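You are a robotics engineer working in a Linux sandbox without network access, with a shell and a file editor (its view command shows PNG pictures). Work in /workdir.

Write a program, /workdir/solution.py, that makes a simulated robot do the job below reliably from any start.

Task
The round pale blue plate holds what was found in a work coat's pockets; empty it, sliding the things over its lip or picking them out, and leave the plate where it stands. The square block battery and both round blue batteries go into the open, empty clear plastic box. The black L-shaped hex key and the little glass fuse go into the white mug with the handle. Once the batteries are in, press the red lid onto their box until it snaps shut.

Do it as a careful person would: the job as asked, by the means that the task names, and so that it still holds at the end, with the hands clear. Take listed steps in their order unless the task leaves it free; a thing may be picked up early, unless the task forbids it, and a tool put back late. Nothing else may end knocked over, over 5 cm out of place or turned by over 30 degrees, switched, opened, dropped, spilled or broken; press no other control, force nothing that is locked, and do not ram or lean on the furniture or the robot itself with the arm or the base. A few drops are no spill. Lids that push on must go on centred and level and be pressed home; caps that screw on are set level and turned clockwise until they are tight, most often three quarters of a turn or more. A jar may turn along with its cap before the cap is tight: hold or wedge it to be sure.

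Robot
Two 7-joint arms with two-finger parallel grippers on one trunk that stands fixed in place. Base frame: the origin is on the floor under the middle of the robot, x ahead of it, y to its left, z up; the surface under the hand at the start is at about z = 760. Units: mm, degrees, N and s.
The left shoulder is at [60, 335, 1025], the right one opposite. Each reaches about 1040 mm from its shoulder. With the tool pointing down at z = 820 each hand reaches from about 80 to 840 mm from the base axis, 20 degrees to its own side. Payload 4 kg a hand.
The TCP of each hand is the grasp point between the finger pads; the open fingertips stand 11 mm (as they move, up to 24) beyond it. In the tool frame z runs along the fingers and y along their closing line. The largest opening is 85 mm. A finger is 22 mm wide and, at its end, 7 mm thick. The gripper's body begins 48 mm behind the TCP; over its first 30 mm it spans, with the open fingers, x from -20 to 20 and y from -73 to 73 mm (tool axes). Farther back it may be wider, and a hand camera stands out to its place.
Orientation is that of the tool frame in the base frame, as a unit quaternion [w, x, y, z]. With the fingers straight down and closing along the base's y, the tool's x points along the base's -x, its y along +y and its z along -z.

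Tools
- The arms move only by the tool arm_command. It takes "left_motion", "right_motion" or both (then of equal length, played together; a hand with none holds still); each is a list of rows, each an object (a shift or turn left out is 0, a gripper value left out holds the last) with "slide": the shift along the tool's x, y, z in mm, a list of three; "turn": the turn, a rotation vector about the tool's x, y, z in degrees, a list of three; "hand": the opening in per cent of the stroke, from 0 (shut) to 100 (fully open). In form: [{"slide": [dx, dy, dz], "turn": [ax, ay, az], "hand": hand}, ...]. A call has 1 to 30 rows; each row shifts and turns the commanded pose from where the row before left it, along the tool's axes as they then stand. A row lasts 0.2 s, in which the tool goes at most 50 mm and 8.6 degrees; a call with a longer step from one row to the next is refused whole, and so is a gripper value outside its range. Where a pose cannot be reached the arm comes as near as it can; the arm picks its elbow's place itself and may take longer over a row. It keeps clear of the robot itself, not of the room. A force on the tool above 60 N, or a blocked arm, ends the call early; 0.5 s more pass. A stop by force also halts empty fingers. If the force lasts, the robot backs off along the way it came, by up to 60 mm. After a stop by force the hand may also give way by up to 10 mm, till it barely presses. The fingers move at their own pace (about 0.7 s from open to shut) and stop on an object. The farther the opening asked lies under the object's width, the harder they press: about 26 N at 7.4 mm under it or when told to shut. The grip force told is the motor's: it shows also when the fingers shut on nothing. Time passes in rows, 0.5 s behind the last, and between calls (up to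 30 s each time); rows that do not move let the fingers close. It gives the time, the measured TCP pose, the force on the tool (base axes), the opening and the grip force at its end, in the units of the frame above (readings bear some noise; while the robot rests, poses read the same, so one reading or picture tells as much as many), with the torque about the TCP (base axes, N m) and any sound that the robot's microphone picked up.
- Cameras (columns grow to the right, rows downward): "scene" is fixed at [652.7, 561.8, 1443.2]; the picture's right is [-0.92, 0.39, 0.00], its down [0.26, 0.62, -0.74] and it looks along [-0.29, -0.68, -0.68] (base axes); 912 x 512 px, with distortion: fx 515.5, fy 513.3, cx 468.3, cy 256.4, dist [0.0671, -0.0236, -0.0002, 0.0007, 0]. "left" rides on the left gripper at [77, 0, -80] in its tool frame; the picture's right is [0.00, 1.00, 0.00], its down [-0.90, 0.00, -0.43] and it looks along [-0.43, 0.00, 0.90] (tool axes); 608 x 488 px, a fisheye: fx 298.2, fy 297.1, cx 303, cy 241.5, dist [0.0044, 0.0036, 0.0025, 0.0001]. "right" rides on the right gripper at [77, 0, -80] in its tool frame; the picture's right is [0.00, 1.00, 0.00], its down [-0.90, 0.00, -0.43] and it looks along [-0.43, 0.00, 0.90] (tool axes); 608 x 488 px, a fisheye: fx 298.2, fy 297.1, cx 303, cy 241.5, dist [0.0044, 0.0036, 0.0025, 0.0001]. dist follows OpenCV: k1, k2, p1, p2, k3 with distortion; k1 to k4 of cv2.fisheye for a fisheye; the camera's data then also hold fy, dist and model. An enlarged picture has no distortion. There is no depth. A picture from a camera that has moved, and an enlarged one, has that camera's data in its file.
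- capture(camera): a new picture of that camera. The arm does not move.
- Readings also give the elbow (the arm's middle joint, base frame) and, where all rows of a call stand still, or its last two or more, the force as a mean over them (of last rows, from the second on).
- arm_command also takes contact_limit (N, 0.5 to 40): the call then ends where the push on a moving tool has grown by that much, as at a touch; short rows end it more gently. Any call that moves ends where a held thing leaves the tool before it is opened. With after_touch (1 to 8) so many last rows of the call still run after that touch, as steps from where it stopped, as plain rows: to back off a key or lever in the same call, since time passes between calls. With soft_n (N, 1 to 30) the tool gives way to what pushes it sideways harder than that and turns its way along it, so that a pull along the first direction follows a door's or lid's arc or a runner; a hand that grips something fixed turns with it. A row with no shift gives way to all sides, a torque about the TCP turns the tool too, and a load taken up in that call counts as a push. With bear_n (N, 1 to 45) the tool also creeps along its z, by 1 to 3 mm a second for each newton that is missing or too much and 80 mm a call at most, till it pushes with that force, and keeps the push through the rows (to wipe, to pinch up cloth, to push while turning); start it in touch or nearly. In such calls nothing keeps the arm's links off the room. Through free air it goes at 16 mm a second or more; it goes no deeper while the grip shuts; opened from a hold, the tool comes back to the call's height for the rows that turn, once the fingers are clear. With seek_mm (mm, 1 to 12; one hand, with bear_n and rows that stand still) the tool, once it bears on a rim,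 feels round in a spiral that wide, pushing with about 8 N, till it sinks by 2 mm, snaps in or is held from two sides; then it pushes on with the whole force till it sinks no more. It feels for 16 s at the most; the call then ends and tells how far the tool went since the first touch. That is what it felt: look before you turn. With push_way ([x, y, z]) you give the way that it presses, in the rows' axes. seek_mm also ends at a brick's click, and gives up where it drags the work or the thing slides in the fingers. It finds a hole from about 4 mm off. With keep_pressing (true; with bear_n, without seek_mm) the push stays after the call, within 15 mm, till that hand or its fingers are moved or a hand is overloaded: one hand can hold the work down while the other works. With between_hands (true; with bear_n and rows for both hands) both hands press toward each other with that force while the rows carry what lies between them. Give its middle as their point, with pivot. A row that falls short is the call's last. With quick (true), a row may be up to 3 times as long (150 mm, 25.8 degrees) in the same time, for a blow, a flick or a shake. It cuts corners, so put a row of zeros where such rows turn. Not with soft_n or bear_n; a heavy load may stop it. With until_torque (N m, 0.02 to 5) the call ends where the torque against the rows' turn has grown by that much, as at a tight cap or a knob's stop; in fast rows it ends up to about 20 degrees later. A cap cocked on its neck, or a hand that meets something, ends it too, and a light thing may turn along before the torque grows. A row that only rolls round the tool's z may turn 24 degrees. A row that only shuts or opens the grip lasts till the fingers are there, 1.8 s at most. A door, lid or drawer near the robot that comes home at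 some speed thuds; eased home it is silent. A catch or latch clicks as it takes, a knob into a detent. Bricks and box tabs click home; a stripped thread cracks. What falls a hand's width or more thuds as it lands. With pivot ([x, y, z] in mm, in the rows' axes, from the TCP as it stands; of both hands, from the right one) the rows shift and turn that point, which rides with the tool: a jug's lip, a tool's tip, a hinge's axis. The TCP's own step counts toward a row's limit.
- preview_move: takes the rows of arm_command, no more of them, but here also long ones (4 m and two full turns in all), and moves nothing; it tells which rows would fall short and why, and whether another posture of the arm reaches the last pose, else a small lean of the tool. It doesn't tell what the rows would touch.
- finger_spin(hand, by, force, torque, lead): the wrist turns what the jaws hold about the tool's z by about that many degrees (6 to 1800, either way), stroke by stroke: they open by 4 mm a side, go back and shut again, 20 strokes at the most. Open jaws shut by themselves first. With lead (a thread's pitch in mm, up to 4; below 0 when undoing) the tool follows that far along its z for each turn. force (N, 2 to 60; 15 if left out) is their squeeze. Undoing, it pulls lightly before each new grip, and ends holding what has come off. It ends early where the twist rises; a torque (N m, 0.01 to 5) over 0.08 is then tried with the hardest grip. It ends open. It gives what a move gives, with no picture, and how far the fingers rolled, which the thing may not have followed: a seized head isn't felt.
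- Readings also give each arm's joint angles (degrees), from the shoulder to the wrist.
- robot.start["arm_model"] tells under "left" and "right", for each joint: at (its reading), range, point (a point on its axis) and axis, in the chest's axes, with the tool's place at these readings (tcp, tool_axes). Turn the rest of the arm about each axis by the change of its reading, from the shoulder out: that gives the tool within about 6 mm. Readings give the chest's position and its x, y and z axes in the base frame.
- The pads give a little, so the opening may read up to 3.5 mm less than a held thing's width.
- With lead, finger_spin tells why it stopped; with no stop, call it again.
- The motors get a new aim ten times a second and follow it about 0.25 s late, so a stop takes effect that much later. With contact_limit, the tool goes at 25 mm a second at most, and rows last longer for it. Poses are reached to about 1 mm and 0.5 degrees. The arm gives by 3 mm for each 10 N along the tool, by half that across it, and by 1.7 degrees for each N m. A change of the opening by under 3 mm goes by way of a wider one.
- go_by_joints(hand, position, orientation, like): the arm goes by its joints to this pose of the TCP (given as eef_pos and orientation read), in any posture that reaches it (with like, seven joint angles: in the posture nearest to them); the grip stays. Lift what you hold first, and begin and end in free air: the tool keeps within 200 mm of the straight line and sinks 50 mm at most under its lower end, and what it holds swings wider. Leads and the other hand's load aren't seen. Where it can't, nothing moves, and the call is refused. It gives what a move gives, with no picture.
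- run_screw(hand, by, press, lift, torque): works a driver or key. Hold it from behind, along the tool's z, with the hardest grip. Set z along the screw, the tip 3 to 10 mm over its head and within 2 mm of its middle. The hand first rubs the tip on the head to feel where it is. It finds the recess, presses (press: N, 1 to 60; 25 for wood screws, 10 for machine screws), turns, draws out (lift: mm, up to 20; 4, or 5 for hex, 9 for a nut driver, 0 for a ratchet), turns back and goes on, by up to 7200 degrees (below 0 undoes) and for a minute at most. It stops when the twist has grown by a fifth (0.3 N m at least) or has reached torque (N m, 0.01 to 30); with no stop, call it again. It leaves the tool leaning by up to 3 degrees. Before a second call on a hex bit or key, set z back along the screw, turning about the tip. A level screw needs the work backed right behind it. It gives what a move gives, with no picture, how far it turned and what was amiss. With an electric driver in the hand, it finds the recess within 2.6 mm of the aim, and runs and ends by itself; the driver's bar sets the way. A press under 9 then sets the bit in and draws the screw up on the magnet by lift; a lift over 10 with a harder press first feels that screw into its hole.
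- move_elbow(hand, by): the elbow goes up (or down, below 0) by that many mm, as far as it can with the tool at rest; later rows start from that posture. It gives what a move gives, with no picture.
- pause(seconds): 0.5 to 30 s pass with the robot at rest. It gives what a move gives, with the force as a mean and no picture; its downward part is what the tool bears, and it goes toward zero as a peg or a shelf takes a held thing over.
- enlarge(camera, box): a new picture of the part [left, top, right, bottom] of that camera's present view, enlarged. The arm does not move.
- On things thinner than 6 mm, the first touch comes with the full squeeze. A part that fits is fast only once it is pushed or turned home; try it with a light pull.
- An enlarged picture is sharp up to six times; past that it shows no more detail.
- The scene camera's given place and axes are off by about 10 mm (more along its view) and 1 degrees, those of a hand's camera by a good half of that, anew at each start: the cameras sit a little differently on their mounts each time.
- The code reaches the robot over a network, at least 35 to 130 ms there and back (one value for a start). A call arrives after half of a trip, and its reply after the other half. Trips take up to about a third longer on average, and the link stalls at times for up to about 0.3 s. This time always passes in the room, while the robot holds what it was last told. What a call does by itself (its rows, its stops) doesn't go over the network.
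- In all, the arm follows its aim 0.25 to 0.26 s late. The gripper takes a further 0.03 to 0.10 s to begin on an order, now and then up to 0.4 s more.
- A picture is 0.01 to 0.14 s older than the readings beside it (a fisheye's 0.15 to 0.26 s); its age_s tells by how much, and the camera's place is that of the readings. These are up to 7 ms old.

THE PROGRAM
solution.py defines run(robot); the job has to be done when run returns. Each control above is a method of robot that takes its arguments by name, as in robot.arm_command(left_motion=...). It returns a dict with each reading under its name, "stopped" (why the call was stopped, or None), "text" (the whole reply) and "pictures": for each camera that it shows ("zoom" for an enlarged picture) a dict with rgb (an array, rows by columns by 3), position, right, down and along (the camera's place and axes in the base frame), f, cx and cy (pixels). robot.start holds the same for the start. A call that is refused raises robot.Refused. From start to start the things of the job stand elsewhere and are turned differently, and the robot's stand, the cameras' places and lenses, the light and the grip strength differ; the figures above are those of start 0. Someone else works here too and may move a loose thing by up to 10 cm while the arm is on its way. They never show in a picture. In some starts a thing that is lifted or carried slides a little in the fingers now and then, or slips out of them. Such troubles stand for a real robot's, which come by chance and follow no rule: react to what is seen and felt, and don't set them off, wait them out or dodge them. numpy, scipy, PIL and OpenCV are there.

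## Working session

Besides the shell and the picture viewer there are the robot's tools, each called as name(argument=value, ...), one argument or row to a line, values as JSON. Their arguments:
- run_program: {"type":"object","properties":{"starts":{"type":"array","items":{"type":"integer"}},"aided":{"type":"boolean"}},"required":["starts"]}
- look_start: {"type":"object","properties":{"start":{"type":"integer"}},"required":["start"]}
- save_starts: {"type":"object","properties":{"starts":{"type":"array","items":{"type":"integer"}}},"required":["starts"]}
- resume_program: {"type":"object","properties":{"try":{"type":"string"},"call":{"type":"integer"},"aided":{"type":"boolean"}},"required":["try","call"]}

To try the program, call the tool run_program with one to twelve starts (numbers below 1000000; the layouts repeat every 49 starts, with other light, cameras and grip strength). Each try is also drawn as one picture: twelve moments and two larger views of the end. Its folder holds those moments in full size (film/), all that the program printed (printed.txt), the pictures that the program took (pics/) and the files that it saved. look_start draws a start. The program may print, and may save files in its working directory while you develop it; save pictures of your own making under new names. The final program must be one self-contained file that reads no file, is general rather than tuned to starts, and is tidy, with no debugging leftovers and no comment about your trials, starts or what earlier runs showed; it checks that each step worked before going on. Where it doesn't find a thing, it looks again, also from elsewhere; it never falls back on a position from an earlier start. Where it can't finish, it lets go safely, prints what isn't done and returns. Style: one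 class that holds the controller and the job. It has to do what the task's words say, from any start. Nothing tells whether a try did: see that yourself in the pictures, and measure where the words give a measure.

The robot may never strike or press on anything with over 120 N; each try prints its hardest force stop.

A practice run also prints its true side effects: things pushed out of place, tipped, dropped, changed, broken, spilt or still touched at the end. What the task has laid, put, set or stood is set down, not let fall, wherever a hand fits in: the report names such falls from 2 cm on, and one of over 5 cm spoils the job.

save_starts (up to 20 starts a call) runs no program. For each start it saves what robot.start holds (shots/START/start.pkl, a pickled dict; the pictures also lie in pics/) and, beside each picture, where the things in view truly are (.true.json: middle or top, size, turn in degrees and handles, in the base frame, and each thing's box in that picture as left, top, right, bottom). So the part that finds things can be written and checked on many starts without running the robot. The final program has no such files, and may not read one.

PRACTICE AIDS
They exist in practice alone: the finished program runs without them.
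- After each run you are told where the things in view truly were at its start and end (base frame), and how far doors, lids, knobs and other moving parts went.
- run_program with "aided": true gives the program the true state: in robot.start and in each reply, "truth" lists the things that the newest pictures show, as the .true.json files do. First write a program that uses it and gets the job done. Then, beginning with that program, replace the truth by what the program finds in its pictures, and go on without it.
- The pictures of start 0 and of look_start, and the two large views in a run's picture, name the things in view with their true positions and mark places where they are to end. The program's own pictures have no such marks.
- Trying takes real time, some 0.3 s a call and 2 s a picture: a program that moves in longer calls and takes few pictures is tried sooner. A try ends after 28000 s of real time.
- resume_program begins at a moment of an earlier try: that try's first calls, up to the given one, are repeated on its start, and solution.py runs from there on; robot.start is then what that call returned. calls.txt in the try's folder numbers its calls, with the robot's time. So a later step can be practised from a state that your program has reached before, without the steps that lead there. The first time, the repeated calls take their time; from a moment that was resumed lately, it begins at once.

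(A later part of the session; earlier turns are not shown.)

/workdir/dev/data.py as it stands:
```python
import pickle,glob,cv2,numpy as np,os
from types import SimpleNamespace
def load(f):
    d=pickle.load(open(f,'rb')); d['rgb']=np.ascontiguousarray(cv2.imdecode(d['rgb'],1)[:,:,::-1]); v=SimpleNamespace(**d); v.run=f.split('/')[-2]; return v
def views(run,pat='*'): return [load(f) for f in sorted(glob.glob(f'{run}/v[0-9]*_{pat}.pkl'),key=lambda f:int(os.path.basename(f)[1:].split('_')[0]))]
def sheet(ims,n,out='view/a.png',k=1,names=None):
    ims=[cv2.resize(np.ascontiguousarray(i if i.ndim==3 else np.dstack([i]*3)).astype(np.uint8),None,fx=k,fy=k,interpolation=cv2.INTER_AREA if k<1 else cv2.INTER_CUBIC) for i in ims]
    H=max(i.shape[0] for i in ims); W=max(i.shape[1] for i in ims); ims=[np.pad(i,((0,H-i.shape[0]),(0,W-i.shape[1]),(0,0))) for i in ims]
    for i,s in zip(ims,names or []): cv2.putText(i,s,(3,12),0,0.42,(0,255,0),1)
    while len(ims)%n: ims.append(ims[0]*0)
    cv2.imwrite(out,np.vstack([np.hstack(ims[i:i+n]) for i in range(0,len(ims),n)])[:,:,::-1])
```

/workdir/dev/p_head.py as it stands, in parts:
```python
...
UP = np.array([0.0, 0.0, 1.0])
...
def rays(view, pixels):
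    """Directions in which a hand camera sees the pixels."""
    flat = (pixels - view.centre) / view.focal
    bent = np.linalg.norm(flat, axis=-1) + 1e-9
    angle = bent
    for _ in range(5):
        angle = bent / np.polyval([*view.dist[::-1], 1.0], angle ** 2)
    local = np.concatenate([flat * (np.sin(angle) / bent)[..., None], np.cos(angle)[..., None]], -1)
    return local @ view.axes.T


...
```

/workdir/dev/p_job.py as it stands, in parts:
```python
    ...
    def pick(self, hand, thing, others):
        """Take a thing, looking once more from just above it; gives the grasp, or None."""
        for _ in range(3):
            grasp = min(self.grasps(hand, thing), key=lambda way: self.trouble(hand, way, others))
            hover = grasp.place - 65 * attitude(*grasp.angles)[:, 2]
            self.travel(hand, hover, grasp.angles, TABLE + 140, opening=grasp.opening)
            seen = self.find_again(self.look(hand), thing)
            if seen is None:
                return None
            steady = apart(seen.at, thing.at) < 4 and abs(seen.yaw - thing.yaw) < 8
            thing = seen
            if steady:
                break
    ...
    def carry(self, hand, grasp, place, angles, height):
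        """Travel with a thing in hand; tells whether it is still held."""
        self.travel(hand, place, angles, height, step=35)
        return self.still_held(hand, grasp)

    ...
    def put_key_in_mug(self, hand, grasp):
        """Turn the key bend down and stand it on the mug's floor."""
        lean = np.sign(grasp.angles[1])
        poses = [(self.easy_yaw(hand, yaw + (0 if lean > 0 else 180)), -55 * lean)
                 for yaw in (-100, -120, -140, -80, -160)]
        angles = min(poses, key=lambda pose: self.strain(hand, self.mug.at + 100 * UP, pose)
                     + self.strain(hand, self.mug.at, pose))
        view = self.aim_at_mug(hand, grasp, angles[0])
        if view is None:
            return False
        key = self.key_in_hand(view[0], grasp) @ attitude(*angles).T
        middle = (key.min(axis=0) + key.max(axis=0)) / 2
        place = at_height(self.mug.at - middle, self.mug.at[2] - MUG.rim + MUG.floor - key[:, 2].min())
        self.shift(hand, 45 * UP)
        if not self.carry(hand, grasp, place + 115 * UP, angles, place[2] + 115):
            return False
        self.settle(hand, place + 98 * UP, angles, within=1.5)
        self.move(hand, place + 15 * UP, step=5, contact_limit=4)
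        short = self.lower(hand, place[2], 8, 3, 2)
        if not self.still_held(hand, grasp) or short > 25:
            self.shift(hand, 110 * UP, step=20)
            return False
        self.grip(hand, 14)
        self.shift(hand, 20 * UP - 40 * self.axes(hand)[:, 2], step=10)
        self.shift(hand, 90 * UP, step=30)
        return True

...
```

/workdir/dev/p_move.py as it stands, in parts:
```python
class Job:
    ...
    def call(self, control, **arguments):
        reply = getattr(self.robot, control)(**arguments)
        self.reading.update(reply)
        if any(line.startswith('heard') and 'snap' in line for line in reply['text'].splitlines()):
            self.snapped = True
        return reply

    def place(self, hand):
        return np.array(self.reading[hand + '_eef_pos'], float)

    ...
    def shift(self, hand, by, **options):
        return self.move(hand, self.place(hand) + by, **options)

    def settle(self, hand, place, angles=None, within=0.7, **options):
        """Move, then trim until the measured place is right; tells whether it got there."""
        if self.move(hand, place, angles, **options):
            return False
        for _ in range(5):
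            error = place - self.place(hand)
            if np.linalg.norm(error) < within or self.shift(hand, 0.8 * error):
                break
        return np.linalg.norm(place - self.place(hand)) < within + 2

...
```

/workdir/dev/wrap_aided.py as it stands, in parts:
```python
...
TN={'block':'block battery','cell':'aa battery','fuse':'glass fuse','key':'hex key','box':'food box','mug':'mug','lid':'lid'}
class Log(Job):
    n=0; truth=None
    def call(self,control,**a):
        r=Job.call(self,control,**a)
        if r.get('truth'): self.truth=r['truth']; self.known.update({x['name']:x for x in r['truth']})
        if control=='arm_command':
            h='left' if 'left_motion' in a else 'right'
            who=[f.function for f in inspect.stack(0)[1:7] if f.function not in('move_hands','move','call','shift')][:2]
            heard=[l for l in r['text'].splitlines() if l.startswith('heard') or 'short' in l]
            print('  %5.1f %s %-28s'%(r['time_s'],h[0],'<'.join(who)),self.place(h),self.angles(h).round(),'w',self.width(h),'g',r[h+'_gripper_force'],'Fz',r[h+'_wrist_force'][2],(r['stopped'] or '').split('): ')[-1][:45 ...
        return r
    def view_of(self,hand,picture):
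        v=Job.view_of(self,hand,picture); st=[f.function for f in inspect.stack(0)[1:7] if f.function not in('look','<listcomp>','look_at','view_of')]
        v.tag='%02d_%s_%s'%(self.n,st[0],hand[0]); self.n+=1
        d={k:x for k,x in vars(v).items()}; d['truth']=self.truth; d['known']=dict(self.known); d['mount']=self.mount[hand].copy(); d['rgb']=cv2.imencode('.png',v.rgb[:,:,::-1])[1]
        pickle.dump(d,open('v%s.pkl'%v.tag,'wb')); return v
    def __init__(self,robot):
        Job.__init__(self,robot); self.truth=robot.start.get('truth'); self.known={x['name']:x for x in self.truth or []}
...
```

View /workdir/view/a.png

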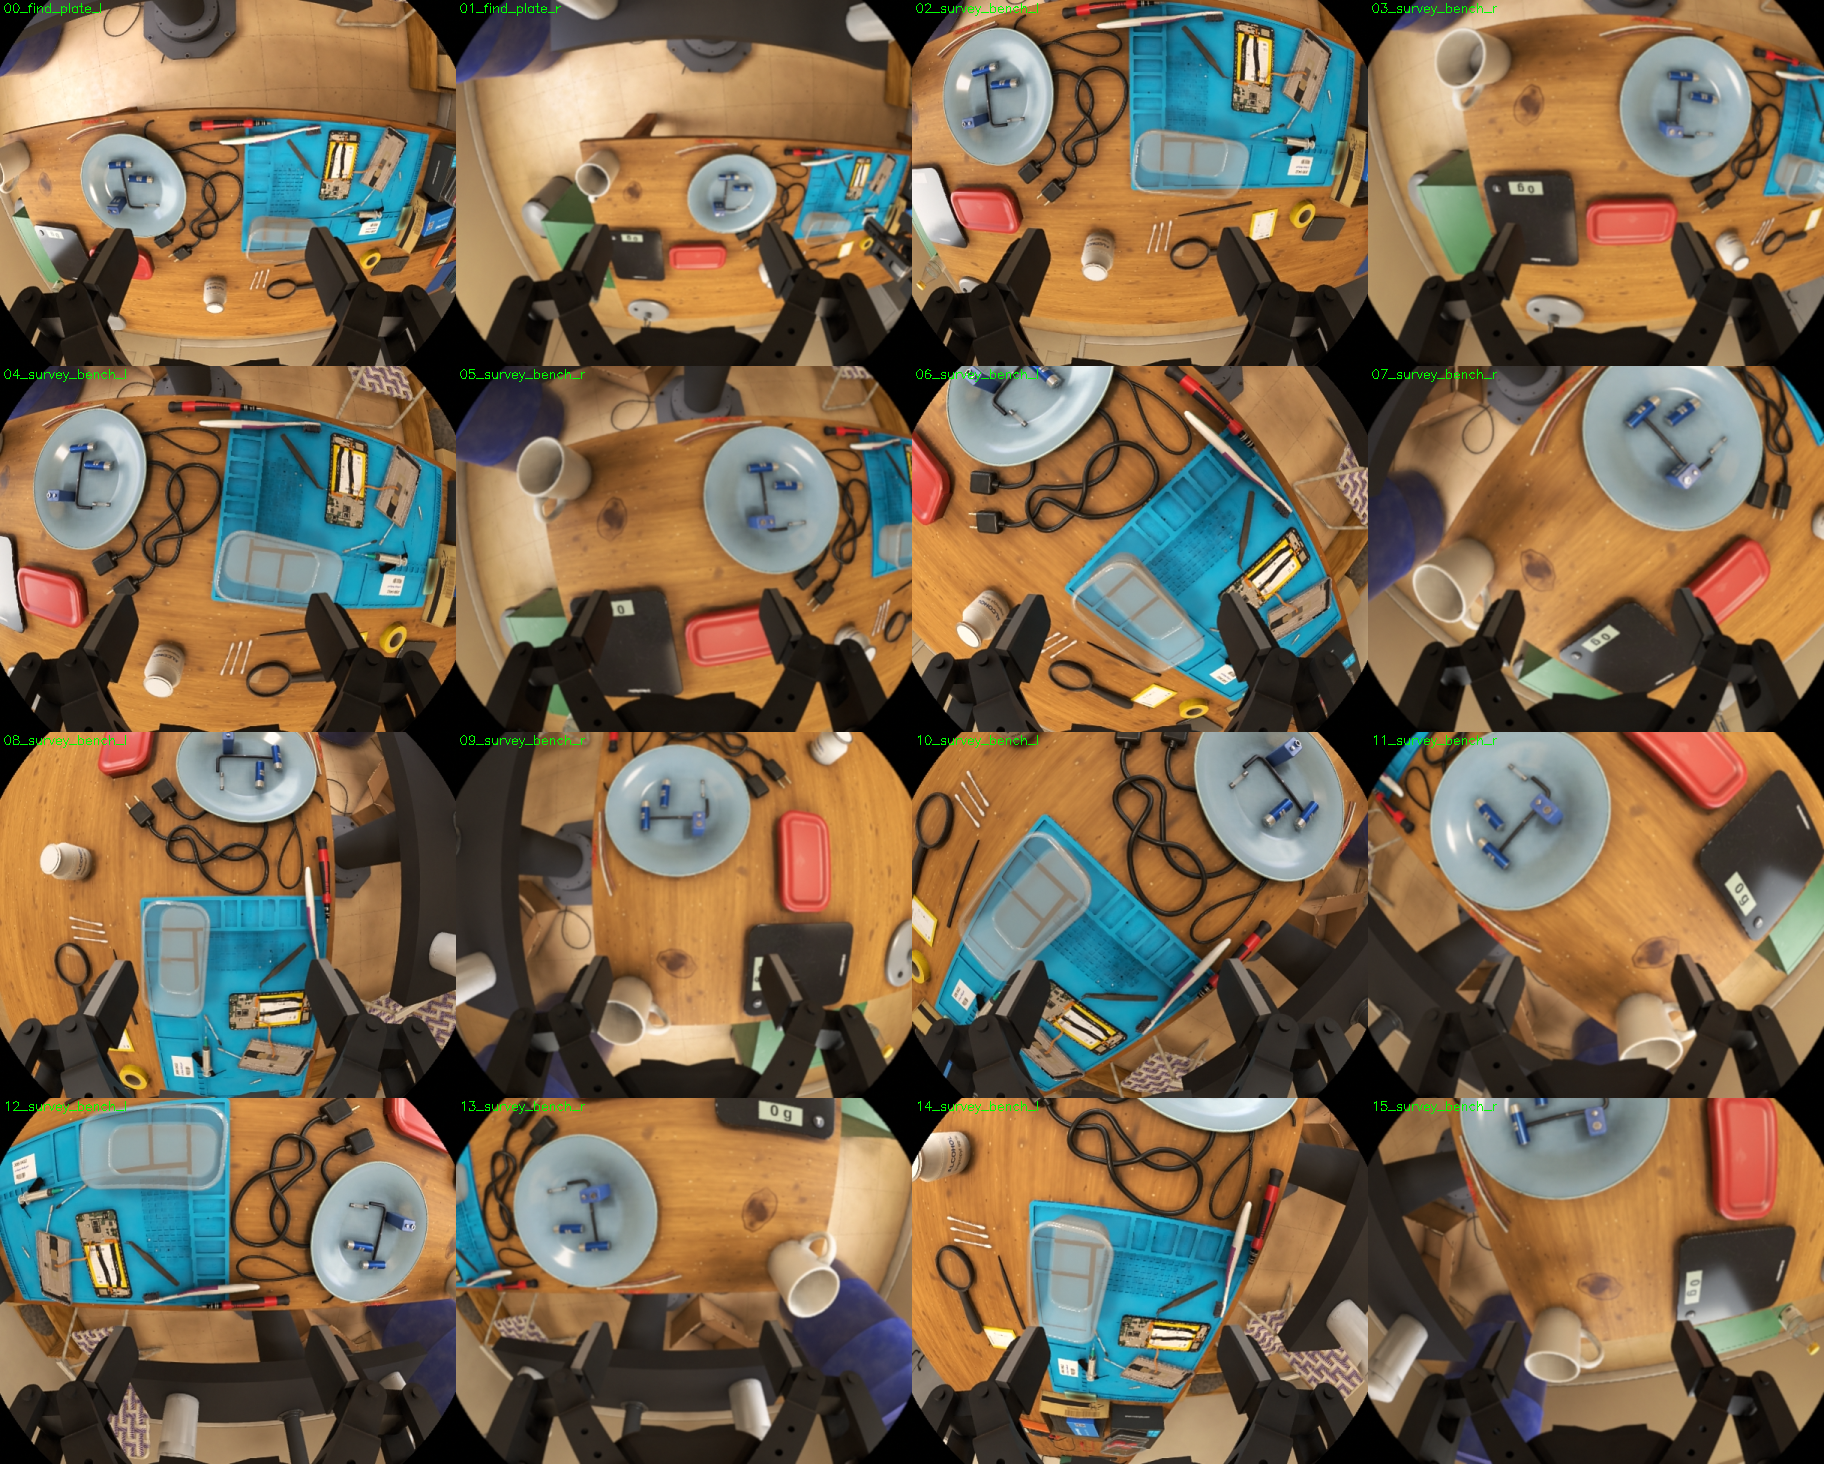

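View /workdir/view/b.png

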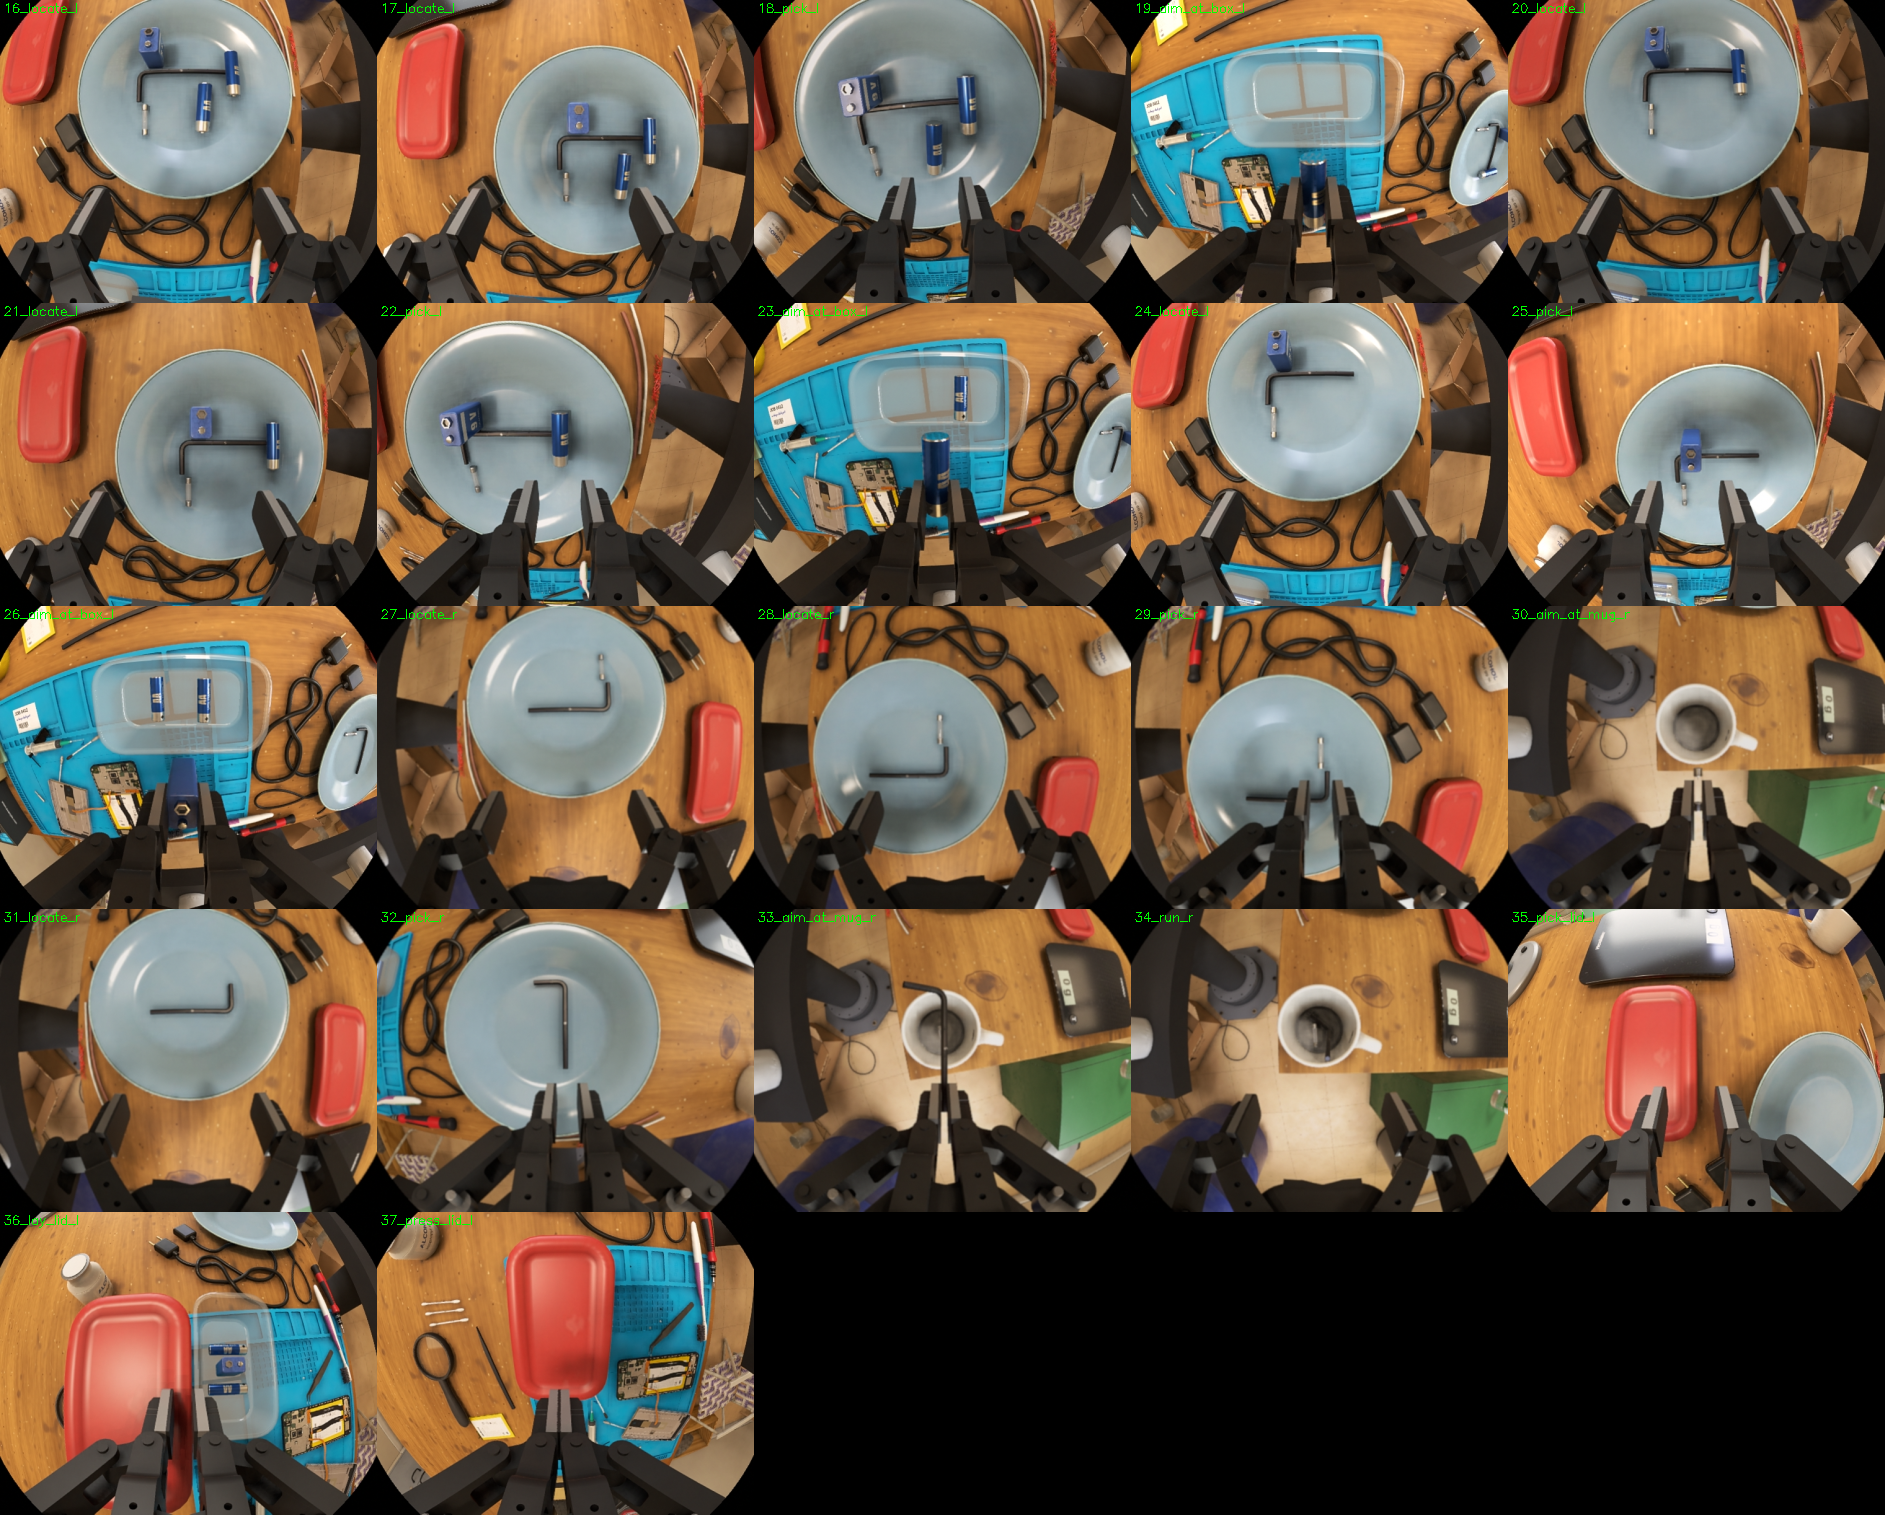

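```bash
cd /workdir/dev && python3 -c "
from data import *
for r in ['023_start3','024_start12','024_start8','024_start16','024_start4']:
    V=views('../runs/'+r); last={}
    for v in V:
        for n,x in v.known.items():
            c=np.array(x['centre']); 
            if n in last and np.linalg.norm(c-last[n])>3 and n not in('aa battery',): print(r,v.tag,n,last[n].round(),c.round())
            last[n]=c
print(V[0].truth[0]); print([x['name'] for x in V[0].truth])
"; head -5 ../runs/024_start8/calls.txt | cut -c1-300; grep -n "put_key" ../runs/024_start8/printed.txt | cut -c1-220
```

```text
023_start3 26_aim_at_box_l block battery [379. -53. 788.] [396. 290. 882.]
023_start3 27_locate_r block battery [396. 290. 882.] [439. 322. 794.]
023_start3 30_aim_at_mug_r glass fuse [389.  17. 767.] [ 261. -358.  907.]
023_start3 31_locate_r glass fuse [ 261. -358.  907.] [ 251. -307.  770.]
023_start3 33_aim_at_mug_r hex key [352. -20. 767.] [ 240. -319.  905.]
023_start3 34_run_r hex key [ 240. -319.  905.] [ 259. -314.  809.]
023_start3 36_lay_lid_l lid [ 560. -100.  778.] [535. 346. 882.]
023_start3 37_press_lid_l lid [535. 346. 882.] [440. 289. 827.]
024_start12 26_aim_at_box_l block battery [579. -53. 788.] [610. 292. 886.]
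024_start12 27_locate_r block battery [610. 292. 886.] [656. 290. 794.]
024_start12 27_locate_r clean cotton swab [830. 241. 762.] [823. 273. 762.]
024_start12 30_aim_at_mug_r glass fuse [589.  17. 767.] [ 464. -387.  904.]
024_start12 31_locate_r glass fuse [ 464. -387.  904.] [ 462. -342.  770.]
024_start12 33_aim_at_mug_r hex key [551. -20. 767.] [ 450. -349.  908.]
024_start12 34_run_r glass fuse [ 462. -342.  770.] [ 457. -343.  770.]
024_start12 34_run_r hex key [ 450. -349.  908.] [ 462. -341.  813.]
024_start12 36_lay_lid_l lid [ 760. -100.  778.] [756. 319. 880.]
024_start12 37_press_lid_l lid [756. 319. 880.] [654. 288. 827.]
024_start8 26_aim_at_box_l block battery [ 378. -103.  788.] [392. 237. 882.]
024_start8 27_locate_r block battery [392. 237. 882.] [441. 273. 794.]
024_start8 27_locate_r used cotton swab [409. 387. 765.] [370. 448. 765.]
024_start8 30_aim_at_mug_r glass fuse [389. -33. 767.] [ 379. -333.  906.]
024_start8 30_aim_at_mug_r used cotton swab [370. 448. 765.] [409. 387. 765.]
024_start8 31_locate_r glass fuse [ 379. -333.  906.] [ 379. -293.  770.]
024_start8 33_aim_at_mug_r hex key [352. -71. 767.] [ 357. -299.  907.]
024_start8 34_run_r hex key [ 357. -299.  907.] [ 376. -282.  806.]
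024_start8 35_pick_lid_l used cotton swab [409. 387. 765.] [370. 448. 765.]
024_start8 36_pick_lid_l lid [ 560. -150.  778.] [509. -35. 783.]
024_start8 38_lay_lid_l lid [509. -35. 783.] [537. 293. 878.]
024_start8 38_lay_lid_l used cotton swab [370. 448. 765.] [409. 387. 765.]
024_start8 38_lay_lid_l clean cotton swab [623. 223. 762.] [630. 191. 762.]
024_start8 39_press_lid_l lid [537. 293. 878.] [439. 238. 831.]
024_start16 19_aim_at_box_l clean cotton swab [630. 241. 762.] [623. 273. 762.]
024_start16 20_locate_l clean cotton swab [623. 273. 762.] [630. 241. 762.]
024_start16 24_locate_l clean cotton swab [630. 241. 762.] [623. 273. 762.]
024_start16 26_aim_at_box_l block battery [379. -53. 788.] [465. 340. 888.]
024_start16 27_locate_r block battery [465. 340. 888.] [424. 299. 794.]
024_start16 30_aim_at_mug_r glass fuse [389.  17. 767.] [ 318. -385.  905.]
024_start16 31_locate_r glass fuse [ 318. -385.  905.] [ 306. -339.  770.]
024_start16 33_aim_at_mug_r hex key [353. -20. 767.] [ 299. -350.  909.]
024_start16 34_run_r hex key [ 299. -350.  909.] [ 314. -341.  810.]
024_start16 36_lay_lid_l lid [ 560. -100.  778.] [418. 397. 879.]
024_start16 37_press_lid_l clean cotton swab [623. 273. 762.] [630. 241. 762.]
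024_start16 37_press_lid_l lid [418. 397. 879.] [457. 295. 827.]
024_start4 26_aim_at_box_l block battery [529.  -3. 788.] [549. 337. 883.]
024_start4 27_locate_r block battery [549. 337. 883.] [589. 371. 794.]
024_start4 30_aim_at_mug_r glass fuse [539.  67. 767.] [ 406. -377.  906.]
024_start4 31_locate_r glass fuse [ 406. -377.  906.] [ 409. -334.  770.]
024_start4 33_aim_at_mug_r hex key [505.  30. 767.] [ 387. -342.  903.]
024_start4 34_run_r hex key [ 387. -342.  903.] [ 400. -332.  810.]
024_start4 36_lay_lid_l lid [710. -50. 778.] [685. 397. 880.]
024_start4 36_lay_lid_l clean cotton swab [773. 323. 762.] [777. 306. 762.]
024_start4 37_press_lid_l lid [685. 397. 880.] [590. 339. 827.]
{'name': 'block battery', 'centre': [529.0, -3.0, 788.0], 'size': [26.0, 18.0, 48.0], 'yaw': -90.0, 'tilt': 0, 'foot_top_z': [764.0, 813.0]}
['block battery', 'food box', 'aa battery', 'aa battery', 'glass fuse', 'mug', 'hex key', 'cross bit', 'precision screwdriver', 'old toothbrush', 'screwdriver swivel cap', 'plate', 'thin black cable', 'tweezer leaf', 'brown wire', 'white wire']
1 1.4 s arm_command
2 2.4 s pause
3 2.5 s capture
4 2.6 s capture
5 4.0 s arm_command
125:  208.9 r put_key_in_mug<stow          [ 364.4 -340.2  976. ] [-101.   20.    0.] w 5.5 g 13.4 Fz 0.0 
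127:  212.4 r settle<put_key_in_mug        [ 390.3 -278.4  973.3] [-100.  -48.   -0.] w 5.5 g 13.4 Fz 0.0  right hand out of reach, approached as far as the arm can: row 1 (row 1: joint 1, 6 at its end (1 is at the shoul
128:  213.3 r settle<put_key_in_mug        [ 391.1 -275.9  959.9] [-99. -48.  -0.] w 5.5 g 13.2 Fz 0.6 
129:  214.1 r settle<put_key_in_mug        [ 391.2 -275.9  960.3] [-100.  -48.   -0.] w 5.5 g 14.1 Fz -0.5  right hand out of reach, approached as far as the arm can: row 1 (row 1: joint 1, 6 at its end (1 is at the shou
130:  215.0 r settle<put_key_in_mug        [ 392.4 -274.1  956.5] [-99. -48.  -1.] w 5.5 g 13.9 Fz 0.2 
131:  215.8 r settle<put_key_in_mug        [ 392.4 -274.2  956.6] [-99. -48.  -1.] w 5.5 g 13.7 Fz -0.6  right hand out of reach, approached as far as the arm can: row 1 (row 1: joint 1, 6 at its end (1 is at the shoulde
132:  216.7 r settle<put_key_in_mug        [ 392.6 -272.6  956.1] [-100.  -47.    0.] w 5.5 g 13.8 Fz -0.4 
133:  220.1 r put_key_in_mug<stow          [ 393.  -272.3  893.7] [-100.  -47.   -0.] w 5.5 g 13.3 Fz -0.1  right hand out of reach, approached as far as the arm can: row 14 (row 14: joint 1, 6 at its end (1 is at the sh
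134:  224.9 r lower<put_key_in_mug         [ 393.1 -273.5  857.3] [-100.  -47.   -0.] w 5.5 g 13.5 Fz -1.1 the force on the tool changed by as much as w
135:  225.9 r grip<put_key_in_mug          [ 392.9 -273.5  857.5] [-99. -47.  -0.] w 13.4 g 0.0 Fz -1.3 
136:  226.7 r put_key_in_mug<stow          [ 393.4 -272.1  861.9] [-99. -47.  -0.] w 14.2 g 0.1 Fz -0.3  right hand out of reach, approached as far as the arm can: row 1 (row 1: joint 1, 6 at its end (1 is at the shoulde
137:  227.9 r put_key_in_mug<stow          [ 392.4 -272.9  952.6] [-99. -47.  -0.] w 14.2 g 0.1 Fz 0.4 
```

```bash
cd /workdir && python3 - <<'E'
s=open('dev/wrap_aided.py').read()
s=s.replace("class Log(Job):","LOG=open('log.txt','w',buffering=1)\n_print=print\ndef print(*a): _print(*a,file=LOG)\nclass Log(Job):",1)
s=s.replace("if control=='arm_command':\n            h='left' if 'left_motion' in a else 'right'","if control not in('pause','capture','enlarge'):\n            h=a.get('hand') or ('left' if 'left_motion' in a else 'right')")
s=s.replace("'Fz',r[h+'_wrist_force'][2],","'Fz',r[h+'_wrist_force'][2],'J',np.array(r[h+'_joint angles']).astype(int),'E',int(r[h+'_elbow'][2]),")
s=s.replace("if l.startswith('heard') or 'short' in l]","if l.startswith('heard') or 'short' in l or 'out of reach' in l]; heard=[l[:140] for l in heard]")
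open('dev/wrap_aided.py','w').write(s)
s=open('dev/p_job.py').read()
s=s.replace("""        self.shift(hand, 45 * UP)
        if not self.carry(hand, grasp, place + 115""","""        self.shift(hand, 45 * UP)
        self.call('move_elbow', hand=hand, by=200)
        if not self.carry(hand, grasp, place + 115""")
open('dev/p_job.py','w').write(s)
s=open('dev/p_move.py').read()
s=s.replace("""        for _ in range(5):
            error = place - self.place(hand)
            if np.linalg.norm(error) < within or self.shift(hand, 0.8 * error):""","""        for _ in range(3):
            error = place - self.place(hand)
            if np.linalg.norm(error) < within or self.shift(hand, 0.7 * error):""").replace("angles=None, within=0.7,","angles=None, within=0.9,")
open('dev/p_move.py','w').write(s)
E
cat dev/p_head.py dev/p_move.py dev/p_see0.py dev/p_job.py dev/wrap_aided.py > solution.py; python3 -c "import solution"; rm -f log.txt
```

```text
(no output)
```

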